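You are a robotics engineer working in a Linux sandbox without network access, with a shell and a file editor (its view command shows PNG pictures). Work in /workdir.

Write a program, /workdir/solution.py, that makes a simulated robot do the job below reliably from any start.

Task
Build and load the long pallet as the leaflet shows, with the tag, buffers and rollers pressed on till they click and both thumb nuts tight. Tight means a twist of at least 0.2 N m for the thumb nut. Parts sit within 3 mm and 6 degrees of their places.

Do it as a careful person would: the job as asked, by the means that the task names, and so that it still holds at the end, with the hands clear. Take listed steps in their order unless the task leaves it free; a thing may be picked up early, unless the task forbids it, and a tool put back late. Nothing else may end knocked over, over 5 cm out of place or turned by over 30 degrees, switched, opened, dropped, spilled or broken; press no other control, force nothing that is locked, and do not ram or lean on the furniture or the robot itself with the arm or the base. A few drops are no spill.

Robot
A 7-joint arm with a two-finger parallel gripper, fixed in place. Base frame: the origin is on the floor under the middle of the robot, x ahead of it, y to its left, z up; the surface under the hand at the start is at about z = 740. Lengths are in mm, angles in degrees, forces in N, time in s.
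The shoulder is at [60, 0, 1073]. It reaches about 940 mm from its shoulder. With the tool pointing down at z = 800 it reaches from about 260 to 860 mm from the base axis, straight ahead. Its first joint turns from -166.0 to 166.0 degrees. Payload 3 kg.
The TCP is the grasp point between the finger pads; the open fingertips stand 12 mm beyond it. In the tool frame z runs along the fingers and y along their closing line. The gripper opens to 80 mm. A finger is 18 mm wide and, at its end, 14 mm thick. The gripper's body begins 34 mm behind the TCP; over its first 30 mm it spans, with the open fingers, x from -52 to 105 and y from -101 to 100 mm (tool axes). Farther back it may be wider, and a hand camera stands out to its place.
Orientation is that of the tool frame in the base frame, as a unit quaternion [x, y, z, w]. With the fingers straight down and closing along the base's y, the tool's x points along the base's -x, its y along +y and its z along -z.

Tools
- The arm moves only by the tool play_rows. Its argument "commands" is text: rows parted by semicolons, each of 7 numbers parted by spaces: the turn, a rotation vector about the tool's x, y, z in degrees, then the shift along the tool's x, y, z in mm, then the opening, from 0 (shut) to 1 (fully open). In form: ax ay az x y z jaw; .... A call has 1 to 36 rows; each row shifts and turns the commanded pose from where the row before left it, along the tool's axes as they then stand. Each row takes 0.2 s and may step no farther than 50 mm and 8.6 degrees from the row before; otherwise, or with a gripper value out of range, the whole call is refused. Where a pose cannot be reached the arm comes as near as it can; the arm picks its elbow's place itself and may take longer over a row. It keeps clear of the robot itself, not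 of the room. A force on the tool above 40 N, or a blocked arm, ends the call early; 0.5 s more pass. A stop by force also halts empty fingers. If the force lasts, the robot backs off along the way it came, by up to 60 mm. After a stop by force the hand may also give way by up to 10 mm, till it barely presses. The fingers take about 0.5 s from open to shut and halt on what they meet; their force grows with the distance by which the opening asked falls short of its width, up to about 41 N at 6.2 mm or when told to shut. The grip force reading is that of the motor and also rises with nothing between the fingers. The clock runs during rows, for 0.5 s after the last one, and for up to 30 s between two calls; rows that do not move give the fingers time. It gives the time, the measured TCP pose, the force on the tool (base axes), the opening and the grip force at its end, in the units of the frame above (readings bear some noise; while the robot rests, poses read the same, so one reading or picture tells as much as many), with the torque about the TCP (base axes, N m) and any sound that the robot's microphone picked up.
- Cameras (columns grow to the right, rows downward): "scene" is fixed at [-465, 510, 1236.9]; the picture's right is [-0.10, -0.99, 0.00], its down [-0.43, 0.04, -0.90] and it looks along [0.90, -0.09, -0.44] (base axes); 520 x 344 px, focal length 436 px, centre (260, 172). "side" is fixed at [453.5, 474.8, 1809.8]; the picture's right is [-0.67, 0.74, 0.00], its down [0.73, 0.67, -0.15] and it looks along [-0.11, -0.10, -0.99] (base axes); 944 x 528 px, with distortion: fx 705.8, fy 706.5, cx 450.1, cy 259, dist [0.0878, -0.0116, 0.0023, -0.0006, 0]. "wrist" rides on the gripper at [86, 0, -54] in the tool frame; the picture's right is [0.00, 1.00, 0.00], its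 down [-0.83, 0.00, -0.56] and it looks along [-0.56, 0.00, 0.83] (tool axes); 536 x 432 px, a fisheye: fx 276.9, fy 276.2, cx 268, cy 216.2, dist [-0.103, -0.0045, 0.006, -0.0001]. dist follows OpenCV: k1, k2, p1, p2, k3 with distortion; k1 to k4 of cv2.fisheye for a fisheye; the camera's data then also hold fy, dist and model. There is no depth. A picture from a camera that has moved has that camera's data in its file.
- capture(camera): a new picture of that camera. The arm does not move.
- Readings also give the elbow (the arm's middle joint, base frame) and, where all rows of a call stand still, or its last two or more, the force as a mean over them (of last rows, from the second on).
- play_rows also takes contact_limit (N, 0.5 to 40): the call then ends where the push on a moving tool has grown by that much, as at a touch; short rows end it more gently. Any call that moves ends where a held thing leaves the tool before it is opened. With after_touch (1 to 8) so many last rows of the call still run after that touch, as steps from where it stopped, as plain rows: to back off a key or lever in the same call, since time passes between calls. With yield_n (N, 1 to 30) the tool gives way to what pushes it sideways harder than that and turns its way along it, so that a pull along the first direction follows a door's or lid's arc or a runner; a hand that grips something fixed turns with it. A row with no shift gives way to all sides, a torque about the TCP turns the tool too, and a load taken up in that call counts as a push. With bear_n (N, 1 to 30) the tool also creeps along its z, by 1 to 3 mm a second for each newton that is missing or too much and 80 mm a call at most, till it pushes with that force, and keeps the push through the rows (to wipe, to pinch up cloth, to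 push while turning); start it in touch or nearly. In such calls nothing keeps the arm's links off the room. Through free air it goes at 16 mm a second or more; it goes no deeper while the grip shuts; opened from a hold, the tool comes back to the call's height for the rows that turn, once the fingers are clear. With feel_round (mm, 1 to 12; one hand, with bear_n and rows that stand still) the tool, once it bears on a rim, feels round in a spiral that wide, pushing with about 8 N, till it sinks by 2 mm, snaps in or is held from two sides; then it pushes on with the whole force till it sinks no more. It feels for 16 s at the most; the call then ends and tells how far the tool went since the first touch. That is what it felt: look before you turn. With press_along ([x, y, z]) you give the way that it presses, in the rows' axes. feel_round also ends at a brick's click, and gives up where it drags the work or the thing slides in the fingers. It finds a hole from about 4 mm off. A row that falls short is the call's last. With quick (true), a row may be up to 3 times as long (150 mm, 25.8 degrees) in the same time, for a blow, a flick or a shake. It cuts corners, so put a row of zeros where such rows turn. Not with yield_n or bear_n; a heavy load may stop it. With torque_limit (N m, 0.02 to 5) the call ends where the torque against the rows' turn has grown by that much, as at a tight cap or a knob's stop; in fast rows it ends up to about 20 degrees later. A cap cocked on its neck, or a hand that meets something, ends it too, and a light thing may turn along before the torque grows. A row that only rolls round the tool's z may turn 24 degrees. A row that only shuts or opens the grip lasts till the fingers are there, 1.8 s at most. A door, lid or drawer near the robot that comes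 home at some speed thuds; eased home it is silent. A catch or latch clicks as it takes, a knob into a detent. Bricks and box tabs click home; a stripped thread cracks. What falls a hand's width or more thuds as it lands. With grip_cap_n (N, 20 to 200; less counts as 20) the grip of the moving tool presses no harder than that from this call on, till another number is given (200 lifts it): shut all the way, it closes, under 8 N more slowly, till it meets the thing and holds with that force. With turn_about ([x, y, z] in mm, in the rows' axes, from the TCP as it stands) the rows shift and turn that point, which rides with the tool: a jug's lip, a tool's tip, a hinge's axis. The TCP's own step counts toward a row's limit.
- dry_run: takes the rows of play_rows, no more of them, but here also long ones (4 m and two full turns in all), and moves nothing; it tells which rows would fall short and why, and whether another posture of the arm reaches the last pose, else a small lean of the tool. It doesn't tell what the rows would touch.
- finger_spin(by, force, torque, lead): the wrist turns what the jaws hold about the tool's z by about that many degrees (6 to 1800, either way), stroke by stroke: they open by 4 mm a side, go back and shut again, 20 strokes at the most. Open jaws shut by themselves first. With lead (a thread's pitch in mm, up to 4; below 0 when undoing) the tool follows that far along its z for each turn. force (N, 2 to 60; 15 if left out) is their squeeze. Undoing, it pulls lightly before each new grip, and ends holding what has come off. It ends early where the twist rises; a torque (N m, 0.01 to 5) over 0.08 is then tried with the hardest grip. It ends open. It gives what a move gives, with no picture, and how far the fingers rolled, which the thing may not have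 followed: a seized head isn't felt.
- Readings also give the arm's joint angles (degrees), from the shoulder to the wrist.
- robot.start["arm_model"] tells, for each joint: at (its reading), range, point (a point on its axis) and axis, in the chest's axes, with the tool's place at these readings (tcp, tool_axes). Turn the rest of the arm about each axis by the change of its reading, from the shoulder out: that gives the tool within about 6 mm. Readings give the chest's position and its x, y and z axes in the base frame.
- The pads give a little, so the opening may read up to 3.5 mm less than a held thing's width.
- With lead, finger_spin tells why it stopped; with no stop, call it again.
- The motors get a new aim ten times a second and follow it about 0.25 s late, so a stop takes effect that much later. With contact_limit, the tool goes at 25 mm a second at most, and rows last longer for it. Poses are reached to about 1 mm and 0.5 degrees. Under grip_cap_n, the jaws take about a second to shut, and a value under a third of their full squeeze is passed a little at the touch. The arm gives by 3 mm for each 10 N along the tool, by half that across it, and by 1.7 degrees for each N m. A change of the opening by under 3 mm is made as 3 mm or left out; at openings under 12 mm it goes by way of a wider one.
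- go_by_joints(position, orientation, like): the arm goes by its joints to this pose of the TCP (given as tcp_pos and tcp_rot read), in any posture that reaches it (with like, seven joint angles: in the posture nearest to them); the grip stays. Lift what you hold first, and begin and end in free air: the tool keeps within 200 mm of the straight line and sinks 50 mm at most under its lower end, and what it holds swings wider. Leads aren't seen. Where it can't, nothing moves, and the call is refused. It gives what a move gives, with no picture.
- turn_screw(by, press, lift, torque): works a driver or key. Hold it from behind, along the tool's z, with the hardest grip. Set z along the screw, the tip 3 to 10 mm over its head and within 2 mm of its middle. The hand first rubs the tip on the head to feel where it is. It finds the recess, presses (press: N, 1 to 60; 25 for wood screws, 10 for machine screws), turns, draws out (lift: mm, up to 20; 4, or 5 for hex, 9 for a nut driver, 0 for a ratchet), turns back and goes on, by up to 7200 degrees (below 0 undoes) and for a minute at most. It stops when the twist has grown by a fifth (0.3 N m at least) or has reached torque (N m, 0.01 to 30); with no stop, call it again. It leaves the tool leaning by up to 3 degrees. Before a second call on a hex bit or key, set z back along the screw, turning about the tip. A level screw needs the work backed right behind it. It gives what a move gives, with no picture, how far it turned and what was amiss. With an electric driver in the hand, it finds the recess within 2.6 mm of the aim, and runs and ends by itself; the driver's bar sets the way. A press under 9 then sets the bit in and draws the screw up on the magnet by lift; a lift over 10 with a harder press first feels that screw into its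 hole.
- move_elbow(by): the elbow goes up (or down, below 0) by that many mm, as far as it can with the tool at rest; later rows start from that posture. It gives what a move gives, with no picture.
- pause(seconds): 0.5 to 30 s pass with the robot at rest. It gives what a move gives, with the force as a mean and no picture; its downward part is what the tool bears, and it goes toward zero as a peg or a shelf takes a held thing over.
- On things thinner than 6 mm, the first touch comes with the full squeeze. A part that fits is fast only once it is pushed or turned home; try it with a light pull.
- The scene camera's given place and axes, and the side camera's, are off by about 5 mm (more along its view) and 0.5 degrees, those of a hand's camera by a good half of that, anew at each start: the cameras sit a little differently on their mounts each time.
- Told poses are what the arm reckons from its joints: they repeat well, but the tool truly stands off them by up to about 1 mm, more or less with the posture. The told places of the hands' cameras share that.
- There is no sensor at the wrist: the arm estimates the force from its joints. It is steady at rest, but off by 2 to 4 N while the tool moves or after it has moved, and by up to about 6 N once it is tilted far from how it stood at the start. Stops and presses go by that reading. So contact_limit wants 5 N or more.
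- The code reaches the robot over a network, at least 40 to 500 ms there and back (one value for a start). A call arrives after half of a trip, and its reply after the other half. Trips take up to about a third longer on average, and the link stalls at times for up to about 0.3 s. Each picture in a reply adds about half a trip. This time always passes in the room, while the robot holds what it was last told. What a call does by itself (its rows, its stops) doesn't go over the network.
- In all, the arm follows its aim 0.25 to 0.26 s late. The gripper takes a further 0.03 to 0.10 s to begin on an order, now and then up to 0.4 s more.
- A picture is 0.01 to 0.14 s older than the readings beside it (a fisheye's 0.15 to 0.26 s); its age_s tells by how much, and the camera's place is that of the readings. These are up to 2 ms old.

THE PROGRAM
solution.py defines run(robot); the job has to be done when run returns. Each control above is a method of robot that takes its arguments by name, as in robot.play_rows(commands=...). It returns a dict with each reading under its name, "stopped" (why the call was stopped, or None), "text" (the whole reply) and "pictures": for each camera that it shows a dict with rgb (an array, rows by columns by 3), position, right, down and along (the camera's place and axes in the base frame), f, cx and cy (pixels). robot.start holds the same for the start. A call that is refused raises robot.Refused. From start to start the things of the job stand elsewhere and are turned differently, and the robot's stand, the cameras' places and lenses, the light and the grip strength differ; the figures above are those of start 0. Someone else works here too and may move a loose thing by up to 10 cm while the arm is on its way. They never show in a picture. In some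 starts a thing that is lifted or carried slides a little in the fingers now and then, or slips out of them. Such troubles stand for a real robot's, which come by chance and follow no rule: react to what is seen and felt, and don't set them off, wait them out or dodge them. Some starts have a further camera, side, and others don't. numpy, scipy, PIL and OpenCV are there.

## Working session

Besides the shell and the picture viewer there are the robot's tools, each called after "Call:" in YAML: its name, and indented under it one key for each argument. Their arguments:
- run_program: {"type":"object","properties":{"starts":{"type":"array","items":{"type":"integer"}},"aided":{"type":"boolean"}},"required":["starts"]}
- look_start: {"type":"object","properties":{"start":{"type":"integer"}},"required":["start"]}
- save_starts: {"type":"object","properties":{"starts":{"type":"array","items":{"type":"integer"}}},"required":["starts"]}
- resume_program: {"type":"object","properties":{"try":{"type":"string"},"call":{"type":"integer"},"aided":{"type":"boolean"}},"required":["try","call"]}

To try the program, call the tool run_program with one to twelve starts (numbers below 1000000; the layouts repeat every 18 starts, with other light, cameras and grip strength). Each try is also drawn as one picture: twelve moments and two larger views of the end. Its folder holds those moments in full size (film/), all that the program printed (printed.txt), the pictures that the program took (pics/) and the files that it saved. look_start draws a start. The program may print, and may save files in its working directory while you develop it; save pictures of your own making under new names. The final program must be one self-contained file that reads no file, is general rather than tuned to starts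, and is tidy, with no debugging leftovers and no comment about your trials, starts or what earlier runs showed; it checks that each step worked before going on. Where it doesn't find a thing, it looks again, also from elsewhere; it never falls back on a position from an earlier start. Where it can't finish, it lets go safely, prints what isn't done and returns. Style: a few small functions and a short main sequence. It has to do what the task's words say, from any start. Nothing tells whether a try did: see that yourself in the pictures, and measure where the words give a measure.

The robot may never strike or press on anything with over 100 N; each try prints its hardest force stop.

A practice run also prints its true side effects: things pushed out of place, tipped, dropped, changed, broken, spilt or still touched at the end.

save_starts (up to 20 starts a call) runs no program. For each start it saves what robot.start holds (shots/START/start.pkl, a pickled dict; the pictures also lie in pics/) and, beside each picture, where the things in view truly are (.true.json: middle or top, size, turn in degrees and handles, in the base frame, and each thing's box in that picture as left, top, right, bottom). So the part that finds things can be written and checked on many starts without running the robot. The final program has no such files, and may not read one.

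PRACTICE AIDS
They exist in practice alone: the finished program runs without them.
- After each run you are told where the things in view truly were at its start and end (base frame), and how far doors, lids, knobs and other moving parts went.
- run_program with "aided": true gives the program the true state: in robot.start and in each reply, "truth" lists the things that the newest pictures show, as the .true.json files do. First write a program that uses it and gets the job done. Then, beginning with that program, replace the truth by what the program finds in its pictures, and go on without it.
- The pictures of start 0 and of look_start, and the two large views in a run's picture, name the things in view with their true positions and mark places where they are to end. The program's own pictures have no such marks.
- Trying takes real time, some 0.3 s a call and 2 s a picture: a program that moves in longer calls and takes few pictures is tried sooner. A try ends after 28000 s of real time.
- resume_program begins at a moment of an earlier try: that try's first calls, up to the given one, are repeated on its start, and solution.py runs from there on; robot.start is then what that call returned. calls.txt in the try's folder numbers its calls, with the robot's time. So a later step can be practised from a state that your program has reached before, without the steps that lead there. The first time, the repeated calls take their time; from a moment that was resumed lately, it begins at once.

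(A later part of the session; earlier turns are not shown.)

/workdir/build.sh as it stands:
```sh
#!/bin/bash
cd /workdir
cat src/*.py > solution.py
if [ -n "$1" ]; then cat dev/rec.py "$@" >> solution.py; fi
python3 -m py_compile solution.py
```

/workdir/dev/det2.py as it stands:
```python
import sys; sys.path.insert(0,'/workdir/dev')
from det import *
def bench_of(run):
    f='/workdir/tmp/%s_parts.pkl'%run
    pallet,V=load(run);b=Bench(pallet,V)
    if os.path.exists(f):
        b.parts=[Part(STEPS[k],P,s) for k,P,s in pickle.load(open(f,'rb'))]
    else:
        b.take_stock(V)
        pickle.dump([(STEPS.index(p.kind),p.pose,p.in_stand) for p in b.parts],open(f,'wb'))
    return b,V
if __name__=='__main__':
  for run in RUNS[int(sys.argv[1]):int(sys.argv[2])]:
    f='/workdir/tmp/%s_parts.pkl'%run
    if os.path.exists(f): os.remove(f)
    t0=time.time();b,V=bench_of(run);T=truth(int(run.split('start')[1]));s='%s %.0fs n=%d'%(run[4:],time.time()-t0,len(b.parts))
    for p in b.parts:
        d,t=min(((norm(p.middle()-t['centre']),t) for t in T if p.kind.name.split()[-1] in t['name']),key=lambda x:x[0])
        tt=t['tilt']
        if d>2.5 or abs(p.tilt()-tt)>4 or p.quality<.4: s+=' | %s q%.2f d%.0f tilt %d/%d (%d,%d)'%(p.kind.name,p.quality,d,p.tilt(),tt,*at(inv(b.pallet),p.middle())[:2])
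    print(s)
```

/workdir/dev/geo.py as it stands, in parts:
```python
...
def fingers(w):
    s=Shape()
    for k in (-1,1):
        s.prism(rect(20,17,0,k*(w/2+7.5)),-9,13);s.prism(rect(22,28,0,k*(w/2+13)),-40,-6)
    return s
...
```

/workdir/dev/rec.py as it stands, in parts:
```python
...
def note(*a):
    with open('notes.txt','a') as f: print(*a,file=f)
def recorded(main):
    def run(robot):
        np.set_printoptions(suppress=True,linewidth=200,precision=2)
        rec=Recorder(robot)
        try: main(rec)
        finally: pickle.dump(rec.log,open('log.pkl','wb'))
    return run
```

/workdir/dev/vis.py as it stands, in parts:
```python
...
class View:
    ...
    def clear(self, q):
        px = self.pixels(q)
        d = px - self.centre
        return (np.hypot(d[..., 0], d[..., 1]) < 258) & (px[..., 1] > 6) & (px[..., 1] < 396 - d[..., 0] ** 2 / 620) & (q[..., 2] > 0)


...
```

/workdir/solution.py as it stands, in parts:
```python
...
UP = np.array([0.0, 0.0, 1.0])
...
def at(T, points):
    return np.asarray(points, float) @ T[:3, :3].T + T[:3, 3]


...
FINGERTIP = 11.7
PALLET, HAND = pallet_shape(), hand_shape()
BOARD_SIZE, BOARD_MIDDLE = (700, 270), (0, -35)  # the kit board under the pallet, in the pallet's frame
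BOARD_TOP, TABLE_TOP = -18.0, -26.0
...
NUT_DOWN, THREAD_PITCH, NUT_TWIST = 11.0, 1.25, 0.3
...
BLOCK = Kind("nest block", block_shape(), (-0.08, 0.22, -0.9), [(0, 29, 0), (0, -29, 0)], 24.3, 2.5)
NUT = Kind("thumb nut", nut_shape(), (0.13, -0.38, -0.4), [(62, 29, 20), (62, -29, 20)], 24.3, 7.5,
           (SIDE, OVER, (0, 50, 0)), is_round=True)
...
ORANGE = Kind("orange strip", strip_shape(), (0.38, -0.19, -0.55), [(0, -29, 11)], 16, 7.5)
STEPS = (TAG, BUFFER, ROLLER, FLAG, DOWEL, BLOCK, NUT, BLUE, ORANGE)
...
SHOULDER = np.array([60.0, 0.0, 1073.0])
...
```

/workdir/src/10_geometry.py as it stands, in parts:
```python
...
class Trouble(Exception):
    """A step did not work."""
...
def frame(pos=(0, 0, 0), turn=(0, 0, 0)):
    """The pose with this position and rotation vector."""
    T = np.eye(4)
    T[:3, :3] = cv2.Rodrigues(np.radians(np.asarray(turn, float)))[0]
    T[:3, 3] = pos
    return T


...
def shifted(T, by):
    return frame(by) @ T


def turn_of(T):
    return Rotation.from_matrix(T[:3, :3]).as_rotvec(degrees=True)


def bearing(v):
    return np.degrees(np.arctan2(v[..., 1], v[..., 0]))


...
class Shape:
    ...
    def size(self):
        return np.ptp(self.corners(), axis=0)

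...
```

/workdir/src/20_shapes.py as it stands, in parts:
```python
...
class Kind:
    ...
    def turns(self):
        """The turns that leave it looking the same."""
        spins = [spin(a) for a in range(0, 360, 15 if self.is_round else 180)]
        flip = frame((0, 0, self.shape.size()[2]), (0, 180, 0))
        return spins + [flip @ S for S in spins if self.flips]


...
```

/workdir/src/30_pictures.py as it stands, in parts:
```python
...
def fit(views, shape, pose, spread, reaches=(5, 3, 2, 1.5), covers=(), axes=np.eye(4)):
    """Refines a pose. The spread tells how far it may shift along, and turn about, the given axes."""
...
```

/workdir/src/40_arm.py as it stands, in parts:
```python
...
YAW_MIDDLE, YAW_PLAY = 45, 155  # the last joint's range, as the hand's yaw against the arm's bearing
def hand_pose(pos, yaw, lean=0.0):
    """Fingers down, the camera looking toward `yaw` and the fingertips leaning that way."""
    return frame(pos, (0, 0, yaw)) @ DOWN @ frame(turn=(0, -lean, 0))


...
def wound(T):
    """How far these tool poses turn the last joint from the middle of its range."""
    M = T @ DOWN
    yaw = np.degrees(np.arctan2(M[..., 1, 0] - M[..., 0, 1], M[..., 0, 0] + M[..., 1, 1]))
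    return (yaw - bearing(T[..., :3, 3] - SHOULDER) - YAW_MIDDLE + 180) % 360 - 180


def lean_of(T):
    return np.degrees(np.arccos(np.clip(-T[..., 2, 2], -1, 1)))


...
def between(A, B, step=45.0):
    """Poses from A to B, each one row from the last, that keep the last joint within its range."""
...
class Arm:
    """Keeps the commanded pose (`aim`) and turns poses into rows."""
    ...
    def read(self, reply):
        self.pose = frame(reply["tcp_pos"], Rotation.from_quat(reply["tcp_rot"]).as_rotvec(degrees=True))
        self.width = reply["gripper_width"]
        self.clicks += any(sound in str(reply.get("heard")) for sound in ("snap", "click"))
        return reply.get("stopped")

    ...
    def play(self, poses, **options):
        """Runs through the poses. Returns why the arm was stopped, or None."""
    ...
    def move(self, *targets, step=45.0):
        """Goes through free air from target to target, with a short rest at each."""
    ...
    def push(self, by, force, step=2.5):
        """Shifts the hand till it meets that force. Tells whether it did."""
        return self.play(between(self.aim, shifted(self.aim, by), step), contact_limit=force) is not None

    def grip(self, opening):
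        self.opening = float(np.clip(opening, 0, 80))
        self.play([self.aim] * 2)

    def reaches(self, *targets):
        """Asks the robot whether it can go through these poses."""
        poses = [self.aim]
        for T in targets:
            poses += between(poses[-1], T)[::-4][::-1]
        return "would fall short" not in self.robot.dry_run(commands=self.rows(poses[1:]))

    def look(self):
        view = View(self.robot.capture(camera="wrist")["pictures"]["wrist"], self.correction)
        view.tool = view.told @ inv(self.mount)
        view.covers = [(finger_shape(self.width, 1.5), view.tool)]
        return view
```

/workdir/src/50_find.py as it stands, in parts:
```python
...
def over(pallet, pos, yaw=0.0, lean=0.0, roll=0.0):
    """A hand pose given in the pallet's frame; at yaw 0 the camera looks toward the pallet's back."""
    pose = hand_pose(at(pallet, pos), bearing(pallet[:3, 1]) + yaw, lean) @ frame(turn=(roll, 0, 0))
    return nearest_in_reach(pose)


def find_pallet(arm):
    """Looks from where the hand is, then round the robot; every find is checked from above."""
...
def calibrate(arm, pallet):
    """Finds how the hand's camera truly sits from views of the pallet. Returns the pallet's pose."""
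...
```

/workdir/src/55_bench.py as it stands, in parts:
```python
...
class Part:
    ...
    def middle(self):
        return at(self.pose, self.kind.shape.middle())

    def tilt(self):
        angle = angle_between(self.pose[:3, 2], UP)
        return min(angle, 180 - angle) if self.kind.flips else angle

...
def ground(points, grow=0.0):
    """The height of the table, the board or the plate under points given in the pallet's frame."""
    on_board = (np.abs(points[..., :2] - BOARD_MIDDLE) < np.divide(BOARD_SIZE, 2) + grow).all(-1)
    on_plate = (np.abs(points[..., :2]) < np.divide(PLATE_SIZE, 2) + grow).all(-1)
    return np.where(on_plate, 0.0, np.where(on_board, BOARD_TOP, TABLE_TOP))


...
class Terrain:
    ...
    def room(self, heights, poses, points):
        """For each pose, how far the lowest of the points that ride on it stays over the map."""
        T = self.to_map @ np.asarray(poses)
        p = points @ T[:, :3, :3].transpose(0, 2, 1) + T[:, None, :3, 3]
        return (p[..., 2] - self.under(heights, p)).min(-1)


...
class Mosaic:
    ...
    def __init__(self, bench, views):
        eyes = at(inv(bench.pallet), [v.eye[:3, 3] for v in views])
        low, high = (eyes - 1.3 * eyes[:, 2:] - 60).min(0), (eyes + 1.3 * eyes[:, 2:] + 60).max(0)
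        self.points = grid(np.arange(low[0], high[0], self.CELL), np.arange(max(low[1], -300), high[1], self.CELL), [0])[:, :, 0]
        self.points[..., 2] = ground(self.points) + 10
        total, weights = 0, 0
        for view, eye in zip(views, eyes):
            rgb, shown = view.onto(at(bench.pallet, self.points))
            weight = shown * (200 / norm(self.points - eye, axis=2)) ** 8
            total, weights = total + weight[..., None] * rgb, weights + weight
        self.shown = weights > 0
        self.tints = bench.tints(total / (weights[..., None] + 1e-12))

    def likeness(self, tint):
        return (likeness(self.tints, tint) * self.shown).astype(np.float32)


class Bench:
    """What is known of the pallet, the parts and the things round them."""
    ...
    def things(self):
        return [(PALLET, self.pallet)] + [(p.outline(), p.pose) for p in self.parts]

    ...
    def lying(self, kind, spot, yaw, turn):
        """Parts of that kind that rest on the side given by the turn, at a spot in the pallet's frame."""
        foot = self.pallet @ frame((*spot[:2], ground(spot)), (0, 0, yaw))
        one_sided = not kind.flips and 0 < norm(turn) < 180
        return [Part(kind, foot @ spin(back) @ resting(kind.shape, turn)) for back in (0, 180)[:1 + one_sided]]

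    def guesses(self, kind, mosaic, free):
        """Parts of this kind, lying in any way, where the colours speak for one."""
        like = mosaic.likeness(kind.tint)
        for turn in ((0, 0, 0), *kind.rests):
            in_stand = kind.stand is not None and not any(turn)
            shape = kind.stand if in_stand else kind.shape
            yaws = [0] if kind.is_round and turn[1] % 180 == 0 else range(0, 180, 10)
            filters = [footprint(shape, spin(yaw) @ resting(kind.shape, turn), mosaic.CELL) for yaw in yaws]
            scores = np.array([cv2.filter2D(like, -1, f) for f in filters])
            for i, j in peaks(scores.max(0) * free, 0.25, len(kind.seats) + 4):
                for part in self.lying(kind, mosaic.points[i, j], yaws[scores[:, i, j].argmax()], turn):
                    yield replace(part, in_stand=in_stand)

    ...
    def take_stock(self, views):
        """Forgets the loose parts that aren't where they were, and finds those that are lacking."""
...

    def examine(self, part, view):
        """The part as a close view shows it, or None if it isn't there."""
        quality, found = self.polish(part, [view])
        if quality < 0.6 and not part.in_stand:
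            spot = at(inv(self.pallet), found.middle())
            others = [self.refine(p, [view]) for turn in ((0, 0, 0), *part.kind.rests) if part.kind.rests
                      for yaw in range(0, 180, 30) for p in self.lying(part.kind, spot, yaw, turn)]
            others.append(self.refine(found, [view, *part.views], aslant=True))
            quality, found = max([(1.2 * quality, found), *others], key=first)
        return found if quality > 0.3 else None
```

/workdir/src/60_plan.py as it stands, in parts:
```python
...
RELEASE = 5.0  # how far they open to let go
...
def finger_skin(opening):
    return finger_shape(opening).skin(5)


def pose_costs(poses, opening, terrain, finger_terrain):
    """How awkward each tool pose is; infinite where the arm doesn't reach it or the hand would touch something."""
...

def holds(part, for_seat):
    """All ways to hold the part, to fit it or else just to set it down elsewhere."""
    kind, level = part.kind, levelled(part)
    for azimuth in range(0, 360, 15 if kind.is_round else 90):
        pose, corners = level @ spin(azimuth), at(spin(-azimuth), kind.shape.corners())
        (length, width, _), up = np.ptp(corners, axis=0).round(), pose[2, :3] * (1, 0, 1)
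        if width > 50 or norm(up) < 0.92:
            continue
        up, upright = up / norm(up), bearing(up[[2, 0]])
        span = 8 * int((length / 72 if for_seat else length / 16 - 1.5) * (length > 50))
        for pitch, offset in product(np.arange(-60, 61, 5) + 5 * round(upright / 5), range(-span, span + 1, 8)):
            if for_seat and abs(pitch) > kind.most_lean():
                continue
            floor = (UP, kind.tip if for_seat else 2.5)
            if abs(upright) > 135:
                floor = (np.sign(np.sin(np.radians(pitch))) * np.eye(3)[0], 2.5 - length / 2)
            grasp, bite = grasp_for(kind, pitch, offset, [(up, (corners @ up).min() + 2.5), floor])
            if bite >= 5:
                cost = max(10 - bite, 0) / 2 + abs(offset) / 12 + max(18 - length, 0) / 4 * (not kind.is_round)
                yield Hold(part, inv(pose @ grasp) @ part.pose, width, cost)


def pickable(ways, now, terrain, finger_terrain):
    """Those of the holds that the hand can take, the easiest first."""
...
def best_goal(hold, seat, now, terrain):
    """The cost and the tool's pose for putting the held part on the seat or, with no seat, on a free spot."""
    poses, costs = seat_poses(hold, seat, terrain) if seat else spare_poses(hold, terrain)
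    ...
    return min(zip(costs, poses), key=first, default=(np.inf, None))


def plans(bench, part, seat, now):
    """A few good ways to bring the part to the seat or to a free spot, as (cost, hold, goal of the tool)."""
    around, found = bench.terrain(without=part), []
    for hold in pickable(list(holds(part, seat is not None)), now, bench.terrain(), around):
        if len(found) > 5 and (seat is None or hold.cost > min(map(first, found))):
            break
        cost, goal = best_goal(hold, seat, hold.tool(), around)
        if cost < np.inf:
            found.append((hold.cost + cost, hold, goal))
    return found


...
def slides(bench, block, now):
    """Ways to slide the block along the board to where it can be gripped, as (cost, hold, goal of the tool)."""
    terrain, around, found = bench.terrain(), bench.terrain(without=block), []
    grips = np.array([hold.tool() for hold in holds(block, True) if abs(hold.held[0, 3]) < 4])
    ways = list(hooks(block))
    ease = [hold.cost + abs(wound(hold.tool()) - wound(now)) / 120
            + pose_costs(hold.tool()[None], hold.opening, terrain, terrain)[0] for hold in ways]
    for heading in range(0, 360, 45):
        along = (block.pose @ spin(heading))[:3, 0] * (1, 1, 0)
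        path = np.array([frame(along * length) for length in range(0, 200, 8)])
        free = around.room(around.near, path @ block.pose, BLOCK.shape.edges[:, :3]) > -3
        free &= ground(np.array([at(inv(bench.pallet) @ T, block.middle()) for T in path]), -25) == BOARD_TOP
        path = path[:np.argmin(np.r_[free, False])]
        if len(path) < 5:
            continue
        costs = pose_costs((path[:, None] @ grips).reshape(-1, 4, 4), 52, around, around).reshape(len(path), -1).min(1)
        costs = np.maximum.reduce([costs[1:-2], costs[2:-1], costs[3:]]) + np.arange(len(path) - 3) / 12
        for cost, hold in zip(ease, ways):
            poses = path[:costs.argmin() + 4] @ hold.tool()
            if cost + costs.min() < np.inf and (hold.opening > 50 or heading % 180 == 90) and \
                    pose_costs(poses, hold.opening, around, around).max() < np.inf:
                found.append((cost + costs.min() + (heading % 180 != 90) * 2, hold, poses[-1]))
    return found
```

View /workdir/tmp/a.png

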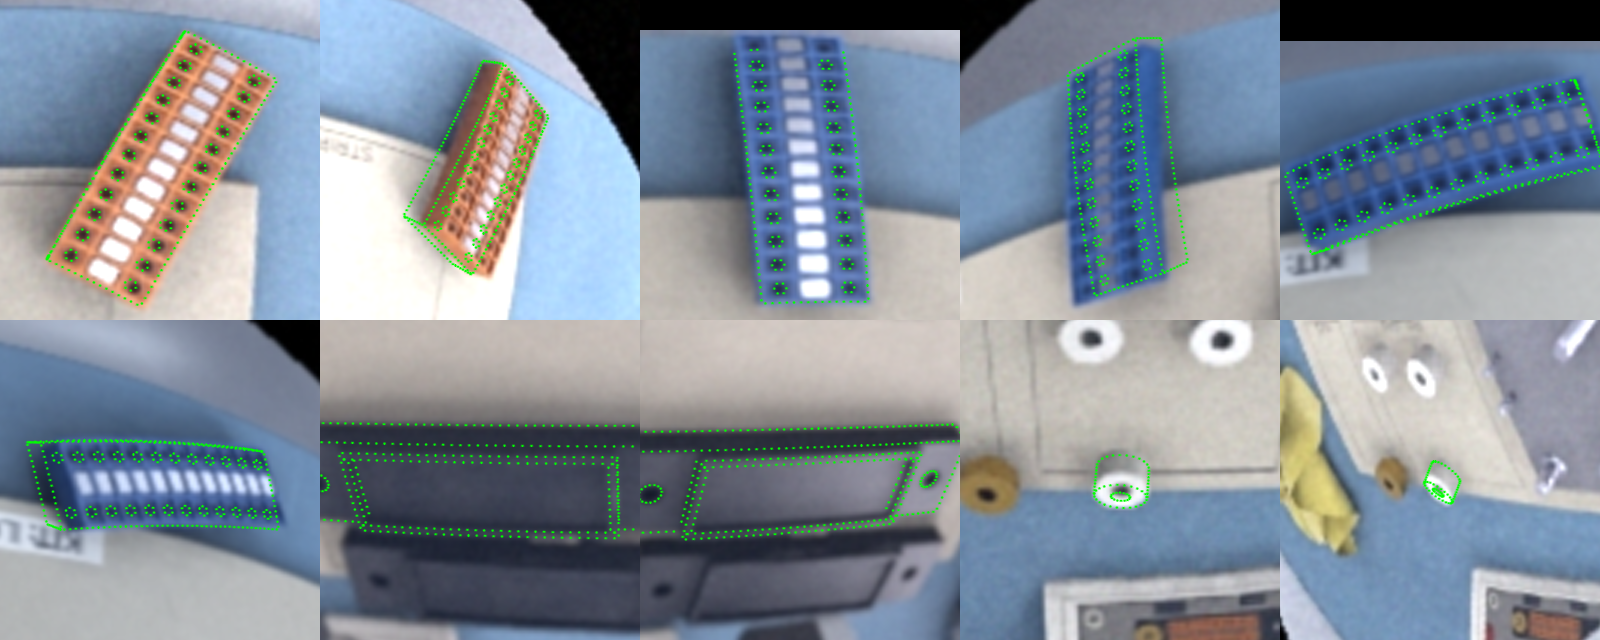

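```bash
cd /workdir && python3 - <<'E'
def sub(f,a,b,n=1):
    s=open(f).read(); assert a in s,(f,a); open(f,'w').write(s.replace(a,b,n))
f='/workdir/src/55_bench.py'
sub(f,"        self.points[..., 2] = ground(self.points) + 10\n","        self.points[..., 2] = np.maximum(ground(self.points), BOARD_TOP) + 10\n        self.eyes = eyes\n")
sub(f,'''    def likeness(self, tint):''','''    def spots(self, i, j):
        """Where a part that shows in this cell may lie: on the board or the plate, or lower down on the table."""
        point = self.points[i, j]
        sight = point - min(self.eyes, key=lambda eye: norm(eye - point))
        lower = point + sight * (TABLE_TOP - BOARD_TOP) / sight[2]
        inner = np.divide(BOARD_SIZE, 2) - 3
        upper = np.clip(point[:2], BOARD_MIDDLE - inner, BOARD_MIDDLE + inner)
        return [upper] * int(norm(upper - point[:2]) < 12) + [lower[:2]] * int(ground(lower) == TABLE_TOP)

    def likeness(self, tint):''')
sub(f,'''                for part in self.lying(kind, mosaic.points[i, j], yaws[scores[:, i, j].argmax()], turn):
                    yield replace(part, in_stand=in_stand)''','''                for spot in mosaic.spots(i, j):
                    for part in self.lying(kind, spot, yaws[scores[:, i, j].argmax()], turn):
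                        yield replace(part, in_stand=in_stand)''')
E
(python3 dev/det2.py 0 8 > /tmp/o1 & python3 dev/det2.py 8 16 > /tmp/o2; wait; cat /tmp/o1 /tmp/o2)
cat > /tmp/p4.py <<'E'
import sys; sys.path.insert(0,'/workdir/dev')
from det2 import *
for run,kind in (('011_start31',BLOCK),('011_start23',BLOCK),('011_start32',ORANGE)):
    b,V=bench_of(run);now=over(b.pallet,(0,0,100))
    print(run,'leaflet',at(inv(b.pallet),b.fixtures[1][1][:3,3]),'shoulder',at(inv(b.pallet),SHOULDER))
    for p in b.parts:
        if at(inv(b.pallet),p.middle())[0]>-130: continue
        print('  ',p.kind.name,at(inv(b.pallet),p.middle()),'yaw %d'%bearing((inv(b.pallet)@p.pose)[:3,0]),'r %d'%norm((p.middle()-SHOULDER)[:2]),len(plans(b,p,p.kind.seats[-1],now)))
E
python3 /tmp/p4.py
```

```text
start19 22s n=16
start20 24s n=16
start21 23s n=16 | blue strip q0.37 d3 tilt 15/0 (-313,-165)
start22 22s n=16 | dowel q0.58 d56 tilt 0/0 (239,-59)
start23 23s n=16 | blue strip q0.41 d5 tilt 15/11 (-324,-178) | nest block q0.36 d1 tilt 0/0 (-249,88)
start24 20s n=16
start27 14s n=16
start28 15s n=16
start31 19s n=16 | nest block q0.53 d3 tilt 0/0 (-235,86)
start32 16s n=16
start0 17s n=16 | thumb nut q0.63 d5 tilt 48/90 (274,115)
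start4 16s n=16 | dowel q0.57 d54 tilt 0/0 (239,-55)
start5 20s n=16 | blue strip q0.44 d4 tilt 15/11 (-323,-177) | nest block q0.32 d1 tilt 0/0 (-249,90)
start13 17s n=16
start14 16s n=16
start16 14s n=16
011_start31 leaflet [-18. 143. -26.] shoulder [  85.71 -677.22  307.42]
   orange strip [-249.51  -75.97  -10.  ] yaw -2 r 688 6
   nest block [-227.59   12.45  -10.  ] yaw 0 r 757 6
   nest block [-235.73   86.09   -9.99] yaw 2 r 828 0
011_start23 leaflet [  6. 135. -26.] shoulder [  84.54 -676.88  308.06]
   orange strip [-176.55 -147.3   -10.  ] yaw 171 r 590 6
   nest block [-236.04   34.98   -9.99] yaw 0 r 780 0
   blue strip [-324.12 -178.12  -14.25] yaw 143 r 644 6
   nest block [-249.96   88.86   -9.99] yaw -2 r 835 0
011_start32 leaflet [-16. 135. -26.] shoulder [ 134.64 -726.95  307.51]
   orange strip [-292.2 -194.3  -18. ] yaw 2 r 682 0
   blue strip [-176.24 -155.57  -10.  ] yaw 44 r 650 6
   nest block [-248.94   65.79   -9.99] yaw 1 r 880 0
   nest block [-249.83   -6.59   -9.99] yaw -2 r 816 7
```

```bash
cd /workdir && python3 - <<'E'
def sub(f,a,b,n=1):
    s=open(f).read(); assert a in s,(f,a); open(f,'w').write(s.replace(a,b,n))
f='/workdir/src/60_plan.py'
sub(f,"for T in path]), -25) == BOARD_TOP","for T in path]), -3) == BOARD_TOP")
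sub(f,"def holds(part, for_seat):\n    \"\"\"All ways to hold the part, to fit it or else just to set it down elsewhere.\"\"\"",
"def holds(part, for_seat, height=2.5):\n    \"\"\"All ways to hold the part, to fit it or just to set it down, with the fingertips that high over its ground.\"\"\"")
sub(f,"(corners @ up).min() + 2.5)","(corners @ up).min() + height)")
sub(f,"""    for hold in pickable(list(holds(part, seat is not None)), now, bench.terrain(), around):
""","""    ways = [hold for height in (2.5, 1.5 + BOARD_TOP - TABLE_TOP) for hold in holds(part, seat is not None, height)]
    for hold in pickable(ways, now, bench.terrain(), around):
""")
E
cat > src/70_job.py <<'E'


# ---------------------------------------------------------------- handling parts

SURVEY = [(x, -85, 170) for x in (370, 230, 60, -110, -280)] + [(x, 45, 170) for x in (-230, 20, 280)]
LOOK_FROM = 32.0  # the height over a part from which it is examined before it is gripped


def way_down(tool):
    """The direction nearest to straight down that keeps a part between the fingers."""
    way = tool[:3, 1] * tool[2, 1] - UP
    return way / norm(way)


class Worker:
    """Moves parts about the bench with the arm."""

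    def __init__(self, robot):
        self.arm = Arm(robot)
        self.bench = self.hold = None

    def start(self):
        pallet = calibrate(self.arm, find_pallet(self.arm))
        views = [self.look_from(over(pallet, pos)) for pos in SURVEY]
        self.bench = Bench(pallet, views)
        self.bench.take_stock(views)

    def look_from(self, pose):
        self.arm.move(pose)
        return self.arm.look()

    def survey(self):
        poses = [over(self.bench.pallet, pos) for pos in SURVEY]
        self.arm.opening = 80.0
        self.travel(poses[0])
        self.bench.take_stock([self.look_from(pose) for pose in poses])

    def travel(self, target):
        """Goes up, across and down to the target, clear of all that stands on the bench."""
        arm, terrain = self.arm, self.bench.terrain()
        points = [HAND, finger_skin(round(self.hold.width if self.hold else arm.opening))]
        if self.hold:
            points.append(at(self.hold.held, self.hold.part.kind.shape.edges[:, :3]))
        path = np.array([arm.aim, *between(arm.aim, target, 8)])
        height = (path[:, 2, 3] + 12 - terrain.room(terrain.wide, path, np.vstack(points))).max()
        corners = [shifted(T, (height - T[2, 3]) * UP) for T in (arm.aim, target) if height > T[2, 3]]
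        arm.move(*corners, target, step=30 if self.hold else 45)

    def choose(self, parts, seat):
        """How to bring one of the parts to the seat or, failing that, to a better spot: a hold, a goal, the seat."""
        for goal_seat in (seat, None):
            options = [option for part in parts for option in (
                slides(self.bench, part, self.arm.aim) if part.kind is BLOCK and goal_seat is None
                else plans(self.bench, part, goal_seat, self.arm.aim))]
            for cost, hold, goal in sorted(options, key=first)[:8]:
                if self.arm.reaches(hold.tool(), goal):
                    note('plan', hold.part.kind.name, goal_seat, 'cost %.1f lean %d/%d wound %d/%d open %d' % (cost, lean_of(hold.tool()), lean_of(goal), wound(hold.tool()), wound(goal), hold.opening), 'at', at(inv(self.bench.pallet), hold.part.middle()), 'tilt %d' % hold.part.tilt())
                    return hold, goal, goal_seat
        raise Trouble("no way was found to take it")

    def approach(self, kind, seat):
        """Brings the open hand over a part of that kind and looks at it closely. Returns as `choose` does."""
        arm, bench = self.arm, self.bench
        parts = [p for p in bench.parts if p.kind is kind and p.seat is None]
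        if not parts:
            raise Trouble("it was not found")
        hold, goal, goal_seat = self.choose(parts, seat)
        for _ in range(3):
            above = shifted(hold.tool(), -LOOK_FROM * way_down(hold.tool()))
            arm.opening = hold.opening
            self.travel(above)
            view = arm.look()
            bench.parts.remove(hold.part)
            part = bench.examine(hold.part, view)
            if part is None:
                bench.mistaken.append(hold.part)
                raise Trouble("it was not where it had been seen")
            note('examined', part.middle() - hold.part.middle(), 'tilt %.0f' % part.tilt())
            bench.parts.append(part)
            hold, goal, goal_seat = self.choose([part], seat)
            if norm(hold.tool()[:2, 3] - above[:2, 3]) < 25 and norm(turn_of(inv(above) @ hold.tool())) < 25:
                break
        arm.opening = hold.opening
        self.travel(shifted(hold.tool(), -22 * way_down(hold.tool())))
        return hold, goal, goal_seat

    def reach_down(self, tool):
        """Lowers the open hand to that pose."""
        self.arm.centre(tool, way_down(tool))
        self.arm.push(tool[:3, 3] - self.arm.pose[:3, 3], 8, step=5)
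        if norm((self.arm.pose - tool)[:3, 3]) > 3:
            raise Trouble("the fingers met something on their way down")

    def pick(self, hold):
        arm, part = self.arm, hold.part
        self.reach_down(hold.tool())
        arm.grip(0)
        if not hold.width - 3.5 < arm.width < hold.width + 1.5:
            raise Trouble("the fingers did not close on it")
        self.bench.parts.remove(part)
        if part.in_stand:
            self.bench.fixtures.append((part.kind.stand, part.pose))
        off = at(inv(arm.pose), hold.tool()[:3, 3]) * (1, 0, 1)
        self.hold = replace(hold, held=shifted(hold.held, off), part=replace(part, in_stand=False, views=()))

    def let_go(self):
        """Opens the fingers a little and lifts the hand clear."""
        arm, self.hold = self.arm, None
        arm.grip(arm.width + 1 + RELEASE)
        arm.move(shifted(arm.aim, -35 * way_down(arm.aim)), step=12)
        arm.aim = arm.pose

    def slide(self, hold, goal):
        """Draws a block along the board by its nest."""
        arm = self.arm
        self.reach_down(hold.tool())
        if not arm.push(-4 * UP, 6, step=1):
            raise Trouble("the floor of the nest was not felt")
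        arm.move(shifted(arm.aim, 1.2 * UP))
        way = (goal - hold.tool())[:3, 3]
        arm.push(way, 15, step=5)
        arm.move(shifted(arm.aim, -2 * way / norm(way)), shifted(arm.aim, 35 * UP))
        self.bench.parts.remove(hold.part)

    def sight(self):
        """Looks at the held part and the pallet. Corrects the hold and returns the pallet's pose as seen from here."""
        hold, bench, view = self.hold, self.bench, self.arm.look()
        shape, expected = hold.part.kind.shape, view.tool @ hold.held
        pose, quality = fit([view], shape, expected, (1, 0.5, 0.03, 0.5, 3, 0.5), (4, 3, 2, 1.5), bench.things(), view.tool)
        p2, q2 = fit([view], shape, expected, (3, 0.5, 3, 0.5, 8, 0.5), (9, 7, 5, 3, 2, 1.5), bench.things(), view.tool)
        def d(P): return at(inv(view.tool), at(P, shape.middle())) - at(hold.held, shape.middle()), turn_of(inv(view.tool) @ P @ inv(hold.held))[1].round(1)
        note('sight', *d(pose), 'q %.2f' % quality, 'free', *d(p2), 'q %.2f' % q2)
        if q2 > 1.15 * quality:
            pose, quality = p2, q2
        if quality < 0.25:
            raise Trouble("the part was not seen in the fingers")
        hold.held = inv(view.tool) @ pose
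        covers = [(shape, pose)] + [(p.kind.shape, p.pose) for p in bench.parts]
        pallet, quality = fit([view], PALLET, bench.pallet, (1, 1, 0.03, 0.01, 0.01, 0.3), (3, 2, 1.5), covers)
        note('pallet', at(inv(bench.pallet), pallet[:3, 3]), 'q %.2f' % quality)
        return pallet

    def set_down(self):
        """Puts the held part on a free spot of the board."""
        self.travel(shifted(self.arm.aim, 25 * UP))
        self.sight()
        _, goal = best_goal(self.hold, None, self.arm.aim, self.bench.terrain())
        if goal is None:
            raise Trouble("no free spot was found for it")
        self.travel(shifted(goal, 12 * UP))
        self.arm.push(-16 * UP, 6)
        self.let_go()

    def height_over(self, target):
        """How far the held part's foot is above that pose's."""
        return min((self.arm.pose @ self.hold.held @ T)[2, 3] for T in self.hold.part.kind.turns()) - target[2, 3]

    def line_up(self, seat):
        """Holds the part just over the mouth of its seat. Returns the tool's pose for the seat."""
        arm, kind, terrain = self.arm, self.hold.part.kind, self.bench.terrain()
        depth = kind.mouth - seat[2]
        cost, goal = best_goal(self.hold, seat, arm.aim, terrain)
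        if cost == np.inf:
            raise Trouble("it can't be fitted as it is held")
        self.travel(shifted(goal, (depth + 12) * UP))
        turn = inv(self.bench.pallet @ frame(seat)) @ goal @ self.hold.held
        for _ in range(2):
            pallet = self.sight()
            goal = self.hold.tool(pallet @ frame(seat) @ turn)
            arm.move(shifted(goal, (depth + 3) * UP), step=10)
        arm.centre(goal, UP)
        return goal

    def insert(self, seat):
        """Puts the held part on its seat and presses it home."""
        arm, kind = self.arm, self.hold.part.kind
        clicks = arm.clicks
        for attempt in range(3):
            goal = self.line_up(seat)
            def left(what):
                note(what, at(inv(self.bench.pallet), arm.pose[:3, 3]) - at(inv(self.bench.pallet), goal[:3, 3]))
                return arm.pose[2, 3] - goal[2, 3]
            arm.push(-(left('lined') + 4) * UP, 6, step=2)
            if left('touch') > 1.5:
                if DEV: arm.look()
                if kind.clicks:
                    arm.push(-(left('pre') + 10) * UP, 22, step=1.5)
                if left('pushed') > 1.5 and arm.clicks == clicks:
                    if DEV: arm.look()
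                    arm.play([arm.aim] * 3, bear_n=20 if kind.clicks else 8, feel_round=2 + attempt,
                             press_along=list(-arm.aim[2, :3]))
            if left('end') < 3 or arm.clicks > clicks:
                break
        else:
            raise Trouble("it did not go onto its seat")
        self.let_go()
        return arm.clicks > clicks

    def press(self, seat, kind):
        """Presses a part down on its seat with the fingertips."""
        top = self.bench.pallet @ frame(seat) @ frame((0, 0, kind.shape.size()[2] + FINGERTIP))
        poses = np.array([top @ hand_pose((0, 0, 0), yaw, lean) for yaw in range(0, 360, 90) for lean in (-15, 0, 15)])
        terrain = self.bench.terrain()
        costs = pose_costs(shifted(poses, 2 * UP), 9, terrain, terrain) + np.abs(wound(poses) - wound(self.arm.aim)) / 120
        depth = kind.mouth - seat[2]
        self.arm.opening = 9.0
        self.travel(shifted(poses[costs.argmin()], (depth + 6) * UP))
        self.arm.push(-(depth + 18) * UP, 28, step=1.5)
        note('pressed', at(inv(top), self.arm.pose[:3, 3]))
        self.arm.move(shifted(self.arm.aim, 35 * UP), step=12)
        self.arm.aim = self.arm.pose

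    def tighten(self, seat):
        """Runs the nut on that stud down and tightens it."""
        arm, height, terrain = self.arm, seat[2], self.bench.terrain()
        for _ in range(5):
            pos = at(self.bench.pallet, (*seat[:2], height + NUT.tip + FINGERTIP))
            tool = hand_pose(pos, bearing(pos - SHOULDER) + YAW_MIDDLE)
            arm.opening = NUT.shape.size()[0] + 8
            self.travel(shifted(tool, 20 * UP))
            self.reach_down(tool)
            reply = arm.robot.finger_spin(by=1800, force=15, torque=NUT_TWIST, lead=THREAD_PITCH)
            stop = arm.read(reply) or ""
            arm.aim, arm.opening = arm.pose, arm.width
            arm.move(shifted(arm.aim, 30 * UP), step=12)
            if "twist" in stop and reply["fingers rolled"] < 90:
                return
            height = max(NEST_FLOOR, height - reply["fingers rolled"] / 360 * THREAD_PITCH)
        raise Trouble("it did not get tight")
E
python3 - <<'E'
def sub(f,a,b,n=1):
    s=open(f).read(); assert a in s,(f,a); open(f,'w').write(s.replace(a,b,n))
sub('/workdir/src/40_arm.py','''    def grip(self''','''    def centre(self, target, axis):
        """Shifts the hand till its measured position lies on the line through the target along the axis."""
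        for _ in range(3):
            miss = (target - self.pose)[:3, 3]
            miss -= axis * (miss @ axis)
            if norm(miss) < 0.25:
                return
            self.move(shifted(self.aim, miss))

    def grip(self''')
sub('/workdir/src/55_bench.py','''    def examine(self''','''    def seated(self, kind, seat, view):
        """How well the view shows a part of that kind on or over the seat, and the part."""
        covers = [(PALLET, self.pallet)] + [(p.kind.shape, p.pose) for p in self.parts if p.seat != seat]
        fits = [fit([view], kind.shape, self.pallet @ frame(np.add(seat, rise * UP)), (0.1, 0.1, 3, 3, 3, 1), (5, 3, 2, 1.5),
                    covers, self.pallet) for rise in np.arange(0, kind.mouth - seat[2] + 3, 4)]
        pose, quality = max(fits, key=lambda f: f[1])
        return quality, Part(kind, pose, seat=seat)

    def examine(self''')
E
cat > src/80_main.py <<'E'


# ---------------------------------------------------------------- the job

def fit_part(worker, kind, seat):
    """One try at bringing a part of that kind to the seat. Tells whether it sits there now."""
    hold, goal, goal_seat = worker.approach(kind, seat)
    if hold.hooks:
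        worker.slide(hold, goal)
        return False
    worker.pick(hold)
    if goal_seat is None:
        worker.set_down()
        return False
    clicked = worker.insert(seat)
    if kind.clicks and not clicked:
        worker.press(seat, kind)
    quality, part = worker.bench.seated(kind, seat, worker.arm.look())
    note('SEATED', kind.name, 'q %.2f' % quality, at(inv(worker.bench.pallet), part.pose[:3, 3]) - seat, 'tilt %.1f' % part.tilt(), clicked)
    worker.bench.parts.append(part)
    if kind is NUT:
        worker.tighten(seat)
        part.pose = worker.bench.pallet @ frame((*seat[:2], NEST_FLOOR))
    return True


def fill_seat(worker, kind, seat):
    for _ in range(6):
        try:
            if fit_part(worker, kind, seat):
                return
        except Trouble as why:
            note('TROUBLE', kind.name, why)
            print(kind.name, why)
            worker.arm.move(shifted(worker.arm.pose, 30 * UP), step=12)
            if worker.hold and worker.arm.width > 2:
                worker.set_down()
            worker.hold = None
        worker.survey()
    print("gave up", kind.name)


def run(robot):
    worker = Worker(robot)
    worker.start()
    for kind in STEPS:
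        for seat in kind.seats:
            fill_seat(worker, kind, seat)
    worker.travel(over(worker.bench.pallet, (0, -40, 150)))
    worker.arm.look()
E
cat > dev/nospin.py <<'E'
DEV=True
Worker.tighten=lambda self,seat: None
run=recorded(run)
E
(python3 dev/plan1.py 0 8 > /tmp/o1 2>&1 & python3 dev/plan1.py 8 16 > /tmp/o2 2>&1; wait; cat /tmp/o1 /tmp/o2 | grep -E "NO PLAN|Error|rror"); ./build.sh dev/nospin.py
```

```text
(no output)
```

Call:
run_program:
  starts: [3,22]

```text
start 3: the program ran to its end; ended at 638 s after 513 calls; force stops 0; side effects: none; picture: runs/012_start3/film.png
truly, at the start (base frame, mm): dowel pin middle [430.0, 366.0, 765.0], turned -45.0 degrees; nest block middle [209.0, 760.0, 756.0], turned -44.0 degrees; terminal strip middle [110.0, 661.0, 756.0], turned -48.0 degrees; dowel pin middle [469.0, 327.0, 765.0], turned -45.0 degrees; nest block middle [158.0, 709.0, 756.0], turned -47.0 degrees; terminal strip middle [-1.0, 641.0, 756.0], turned 122.0 degrees; sensor flag middle [467.0, 233.0, 768.0], turned -45.0 degrees; corner roller middle [434.0, 410.0, 755.0], turned 22.0 degrees; corner roller middle [572.0, 431.0, 755.0], turned 161.0 degrees; corner roller middle [353.0, 346.0, 755.0], turned -51.0 degrees; corner roller middle [521.0, 441.0, 755.0], turned -141.0 degrees; end buffer middle [532.0, 482.0, 757.0], turned -127.0 degrees; thumb nut middle [631.0, 365.0, 756.0], turned 141.0 degrees; end buffer middle [383.0, 310.0, 757.0], turned 10.0 degrees; thumb nut middle [537.0, 165.0, 748.0], turned -134.0 degrees; data tag middle [515.0, 281.0, 758.0], turned -45.0 degrees
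truly, at the end (base frame, mm): dowel pin middle [316.0, 602.0, 773.0], turned -31.0 degrees; nest block middle [319.0, 517.0, 774.0], turned -45.0 degrees; terminal strip middle [319.0, 516.0, 785.0], turned -44.0 degrees; dowel pin middle [275.0, 561.0, 773.0], turned -30.0 degrees; nest block middle [360.0, 558.0, 774.0], turned -45.0 degrees; terminal strip middle [-1.0, 641.0, 756.0], turned 122.0 degrees; sensor flag middle [269.0, 523.0, 785.0], turned 135.0 degrees; corner roller middle [385.0, 421.0, 775.0], turned -11.0 degrees; corner roller middle [224.0, 583.0, 775.0], turned -165.0 degrees; corner roller middle [294.0, 653.0, 775.0], turned -32.0 degrees; corner roller middle [455.0, 492.0, 775.0], turned -137.0 degrees; end buffer middle [253.0, 624.0, 775.0], turned -45.0 degrees; thumb nut middle [363.0, 473.0, 793.0], turned 171.0 degrees; end buffer middle [426.0, 451.0, 775.0], turned -45.0 degrees; thumb nut middle [404.0, 514.0, 793.0], turned -90.0 degrees; data tag middle [273.0, 606.0, 771.0], turned 0.0 degrees
roller it was not where it had been seen
blue strip it was not where it had been seen
blue strip it was not found
blue strip it was not found
blue strip it was not found
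blue strip it was not found
blue strip it was not found
gave up blue strip

start 22: the program ran to its end; ended at 946 s after 705 calls; force stops 0; side effects: none; picture: runs/012_start22/film.png
truly, at the start (base frame, mm): dowel pin middle [501.0, 437.0, 765.0], turned -45.0 degrees; nest block middle [279.0, 831.0, 756.0], turned -44.0 degrees; terminal strip middle [180.0, 732.0, 756.0], turned -48.0 degrees; dowel pin middle [540.0, 398.0, 765.0], turned -45.0 degrees; nest block middle [228.0, 780.0, 756.0], turned -47.0 degrees; terminal strip middle [181.0, 591.0, 755.0], turned 89.0 degrees; sensor flag middle [537.0, 304.0, 768.0], turned -45.0 degrees; corner roller middle [582.0, 500.0, 755.0], turned -43.0 degrees; corner roller middle [422.0, 400.0, 755.0], turned -112.0 degrees; corner roller middle [344.0, 468.0, 755.0], turned 123.0 degrees; corner roller middle [545.0, 453.0, 755.0], turned -102.0 degrees; end buffer middle [587.0, 564.0, 757.0], turned 41.0 degrees; thumb nut middle [694.0, 402.0, 756.0], turned -31.0 degrees; end buffer middle [470.0, 326.0, 757.0], turned 149.0 degrees; thumb nut middle [511.0, 248.0, 753.0], turned 137.0 degrees; data tag middle [585.0, 352.0, 758.0], turned -45.0 degrees
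truly, at the end (base frame, mm): dowel pin middle [387.0, 672.0, 773.0], turned -29.0 degrees; nest block middle [272.0, 822.0, 756.0], turned -44.0 degrees; terminal strip middle [390.0, 587.0, 773.0], turned -45.0 degrees; dowel pin middle [346.0, 631.0, 773.0], turned -36.0 degrees; nest block middle [431.0, 628.0, 774.0], turned -44.0 degrees; terminal strip middle [431.0, 629.0, 785.0], turned 136.0 degrees; sensor flag middle [339.0, 594.0, 785.0], turned -45.0 degrees; corner roller middle [455.0, 492.0, 775.0], turned 97.0 degrees; corner roller middle [365.0, 724.0, 775.0], turned -86.0 degrees; corner roller middle [526.0, 563.0, 775.0], turned 108.0 degrees; corner roller middle [294.0, 653.0, 775.0], turned -73.0 degrees; end buffer middle [496.0, 522.0, 775.0], turned -45.0 degrees; thumb nut middle [475.0, 585.0, 793.0], turned -13.0 degrees; end buffer middle [324.0, 694.0, 775.0], turned 135.0 degrees; thumb nut middle [433.0, 544.0, 793.0], turned 141.0 degrees; data tag middle [344.0, 675.0, 767.0], turned 3.0 degrees
roller the part was not seen in the fingers
roller it was not where it had been seen
roller it was not where it had been seen
nest block the floor of the nest was not felt
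gave up nest block
```

```bash
cd /workdir
grep -v '^ #' runs/012_start3/notes.txt | head -62 | cut -c1-170; grep -E "SEATED|TROUBLE|^end|^touch" runs/012_start3/notes.txt | tail -32 | tr '\n' ';' | tr -s ' '
```

```text
plan tag (-94, 0, -7) cost 0.2 lean 0/0 wound -25/-12 open 34 at [305.36 -57.87  -8.  ] tilt 0
examined [1.81 2.75 0.  ] tilt 0
plan tag (-94, 0, -7) cost 0.1 lean 0/0 wound -14/-14 open 34 at [304.7  -54.65  -8.  ] tilt 0
sight [-0.01  0.12 -0.  ] 0.9 q 0.49 free [ 1.13  0.35 -1.53] -0.1 q 0.50
pallet [-0.66 -0.05  0.  ] q 0.68
sight [-0.    0.01 -0.  ] 0.2 q 0.50 free [ 1.49  0.22 -1.55] -1.1 q 0.56
pallet [0.   0.29 0.01] q 0.65
lined [ 0.36 -0.1  10.3 ]
touch [0.86 0.12 6.4 ]
pre [0.86 0.12 6.4 ]
pushed [-4.52  2.95  0.8 ]
end [-4.52  2.95  0.8 ]
pressed [0.49 1.2  5.5 ]
SEATED tag q 0.24 [ 0.16 -0.01  3.32] tilt 0.9 False
plan buffer (-122, 0, 0) cost 1.6 lean 4/4 wound -36/17 open 50 at [175.85  97.1   -9.  ] tilt 0
examined [ 0.54  0.34 -0.  ] tilt 0
plan buffer (-122, 0, 0) cost 1.2 lean 4/4 wound -37/17 open 50 at [175.99  97.72  -9.  ] tilt 0
sight [-1.49 -0.11 -0.  ] 0.5 q 0.77 free [-0.63  0.06 -0.74] -0.1 q 0.86
pallet [-0.08  0.16  0.01] q 0.49
sight [-0.07 -0.05 -0.  ] -0.4 q 0.78 free [ 0.9   0.2  -0.76] -0.8 q 0.87
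pallet [ 0.02 -0.1   0.  ] q 0.52
lined [-0.24  0.08 15.95]
touch [ 0.04  0.36 12.45]
pre [ 0.04  0.36 12.45]
pushed [-0.1   0.5  12.25]
end [-2.15  0.72 -1.25]
SEATED buffer q 0.78 [ 0.01 -0.13  0.12] tilt 1.4 True
plan buffer (122, 0, 0) cost 0.6 lean 0/0 wound 10/-50 open 30 at [ 192.17 -130.04   -9.  ] tilt 0
examined [-0.36  0.99 -0.  ] tilt 0
plan buffer (122, 0, 0) cost 0.5 lean 0/0 wound 10/-50 open 30 at [ 191.22 -129.6    -9.  ] tilt 0
sight [-0.94  0.15 -0.  ] -0.4 q 0.69 free [-0.28  0.2  -0.5 ] 0.0 q 0.74
pallet [-0.09 -0.05 -0.  ] q 0.67
sight [-0.04  0.05 -0.  ] 0.2 q 0.68 free [ 0.62  0.09 -0.48] 0.5 q 0.73
pallet [-0.35  0.21  0.01] q 0.62
lined [-0.07 -0.62 16.8 ]
touch [-0.21 -0.62 11.9 ]
pre [-0.21 -0.62 11.9 ]
pushed [-0.14 -0.55 11.7 ]
end [ 0.35  2.07 -1.5 ]
SEATED buffer q 0.80 [ 0.08 -0.02  0.45] tilt 0.6 True
plan roller (-114, 50, 2) cost 0.1 lean 0/0 wound -55/-61 open 36 at [ 145.18 -126.09  -11.  ] tilt 0
examined [ 0.43  0.69 -0.  ] tilt 0
plan roller (-114, 50, 2) cost 0.0 lean 0/0 wound -51/-53 open 36 at [ 145.  -125.3  -11. ] tilt 0
sight [-1.49  0.07 -0.  ] -1.8 q 0.57 free [ 0.87  0.16 -1.53] -0.8 q 0.78
pallet [ 0.3   0.36 -0.  ] q 0.60
sight [-0.03  0.04 -0.  ] -0.2 q 0.75 free [ 0.17  0.05 -0.14] -0.0 q 0.75
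pallet [-0.02  0.07 -0.  ] q 0.63
lined [ 0.38 -0.33 19.26]
touch [-0.11  0.02  1.86]
pre [-0.11  0.02  1.86]
pushed [-0.04  0.24  0.46]
end [-0.04  0.24  0.46]
SEATED roller q 0.53 [-0.15  0.01  0.92] tilt 1.4 True
plan roller (114, 50, 2) cost 0.1 lean 0/0 wound -67/-65 open 36 at [196.68  60.   -11.  ] tilt 0
examined [ 0.56  0.16 -0.  ] tilt 0
plan roller (114, 50, 2) cost 0.1 lean 0/0 wound -71/-75 open 36 at [196.96  60.5  -11.  ] tilt 0
sight [-1.42  0.21 -0.  ] 0.6 q 0.44 free [ 0.59  0.29 -1.78] -0.6 q 0.72
pallet [-0.18 -0.16 -0.  ] q 0.53
sight [ 0.16  0.05 -0.  ] 0.6 q 0.73 free [ 0.4   0.06 -0.18] 0.7 q 0.74
pallet [0.41 0.25 0.  ] q 0.53
lined [ 0.64  0.09 17.37]
touch [ 0.57 -0.27 16.57]
end [0.16 0.46 1.49];SEATED roller q 0.79 [ 0.14 -0.08 0.63] tilt 1.7 False;touch [-0.44 -0.35 -0.8 ];end [-0.44 -0.35 -0.8 ];SEATED flag q 0.36 [ 0.09 -0.07 0.29] tilt 0.4 False;touch [-0.34 0.29 -0.08];end [-0.34 0.29 -0.08];SEATED dowel q 0.69 [ 0.14 -0.2 0.66] tilt 1.0 False;touch [-0.95 0.83 -0.09];end [-0.95 0.83 -0.09];SEATED dowel q 0.79 [-0.22 0.06 0.98] tilt 0.8 False;touch [-0.41 0.3 0.93];end [-0.41 0.3 0.93];SEATED nest block q 0.62 [-0.12 -0.15 1.57] tilt 1.8 False;touch [0.02 0.01 0.69];end [0.02 0.01 0.69];SEATED nest block q 0.53 [ 0.04 -0.21 0.98] tilt 3.3 False;touch [0.43 0.23 0.55];end [0.43 0.23 0.55];SEATED thumb nut q 0.72 [-0.16 -0.01 0.13] tilt 1.3 False;touch [0.26 0.09 0.5 ];end [0.26 0.09 0.5 ];SEATED thumb nut q 0.73 [-0.17 -0.02 -0.27] tilt 1.4 False;TROUBLE blue strip it was not where it had been seen;TROUBLE blue strip it was not found;TROUBLE blue strip it was not found;TROUBLE blue strip it was not found;TROUBLE blue strip it was not found;TROUBLE blue strip it was not found;touch [-0.24 0.29 3.2 ];end [ 1.95 -0.63 -0.3 ];SEATED orange strip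 q 0.53 [0.1 0. 4.52] tilt 0.9 False;
```

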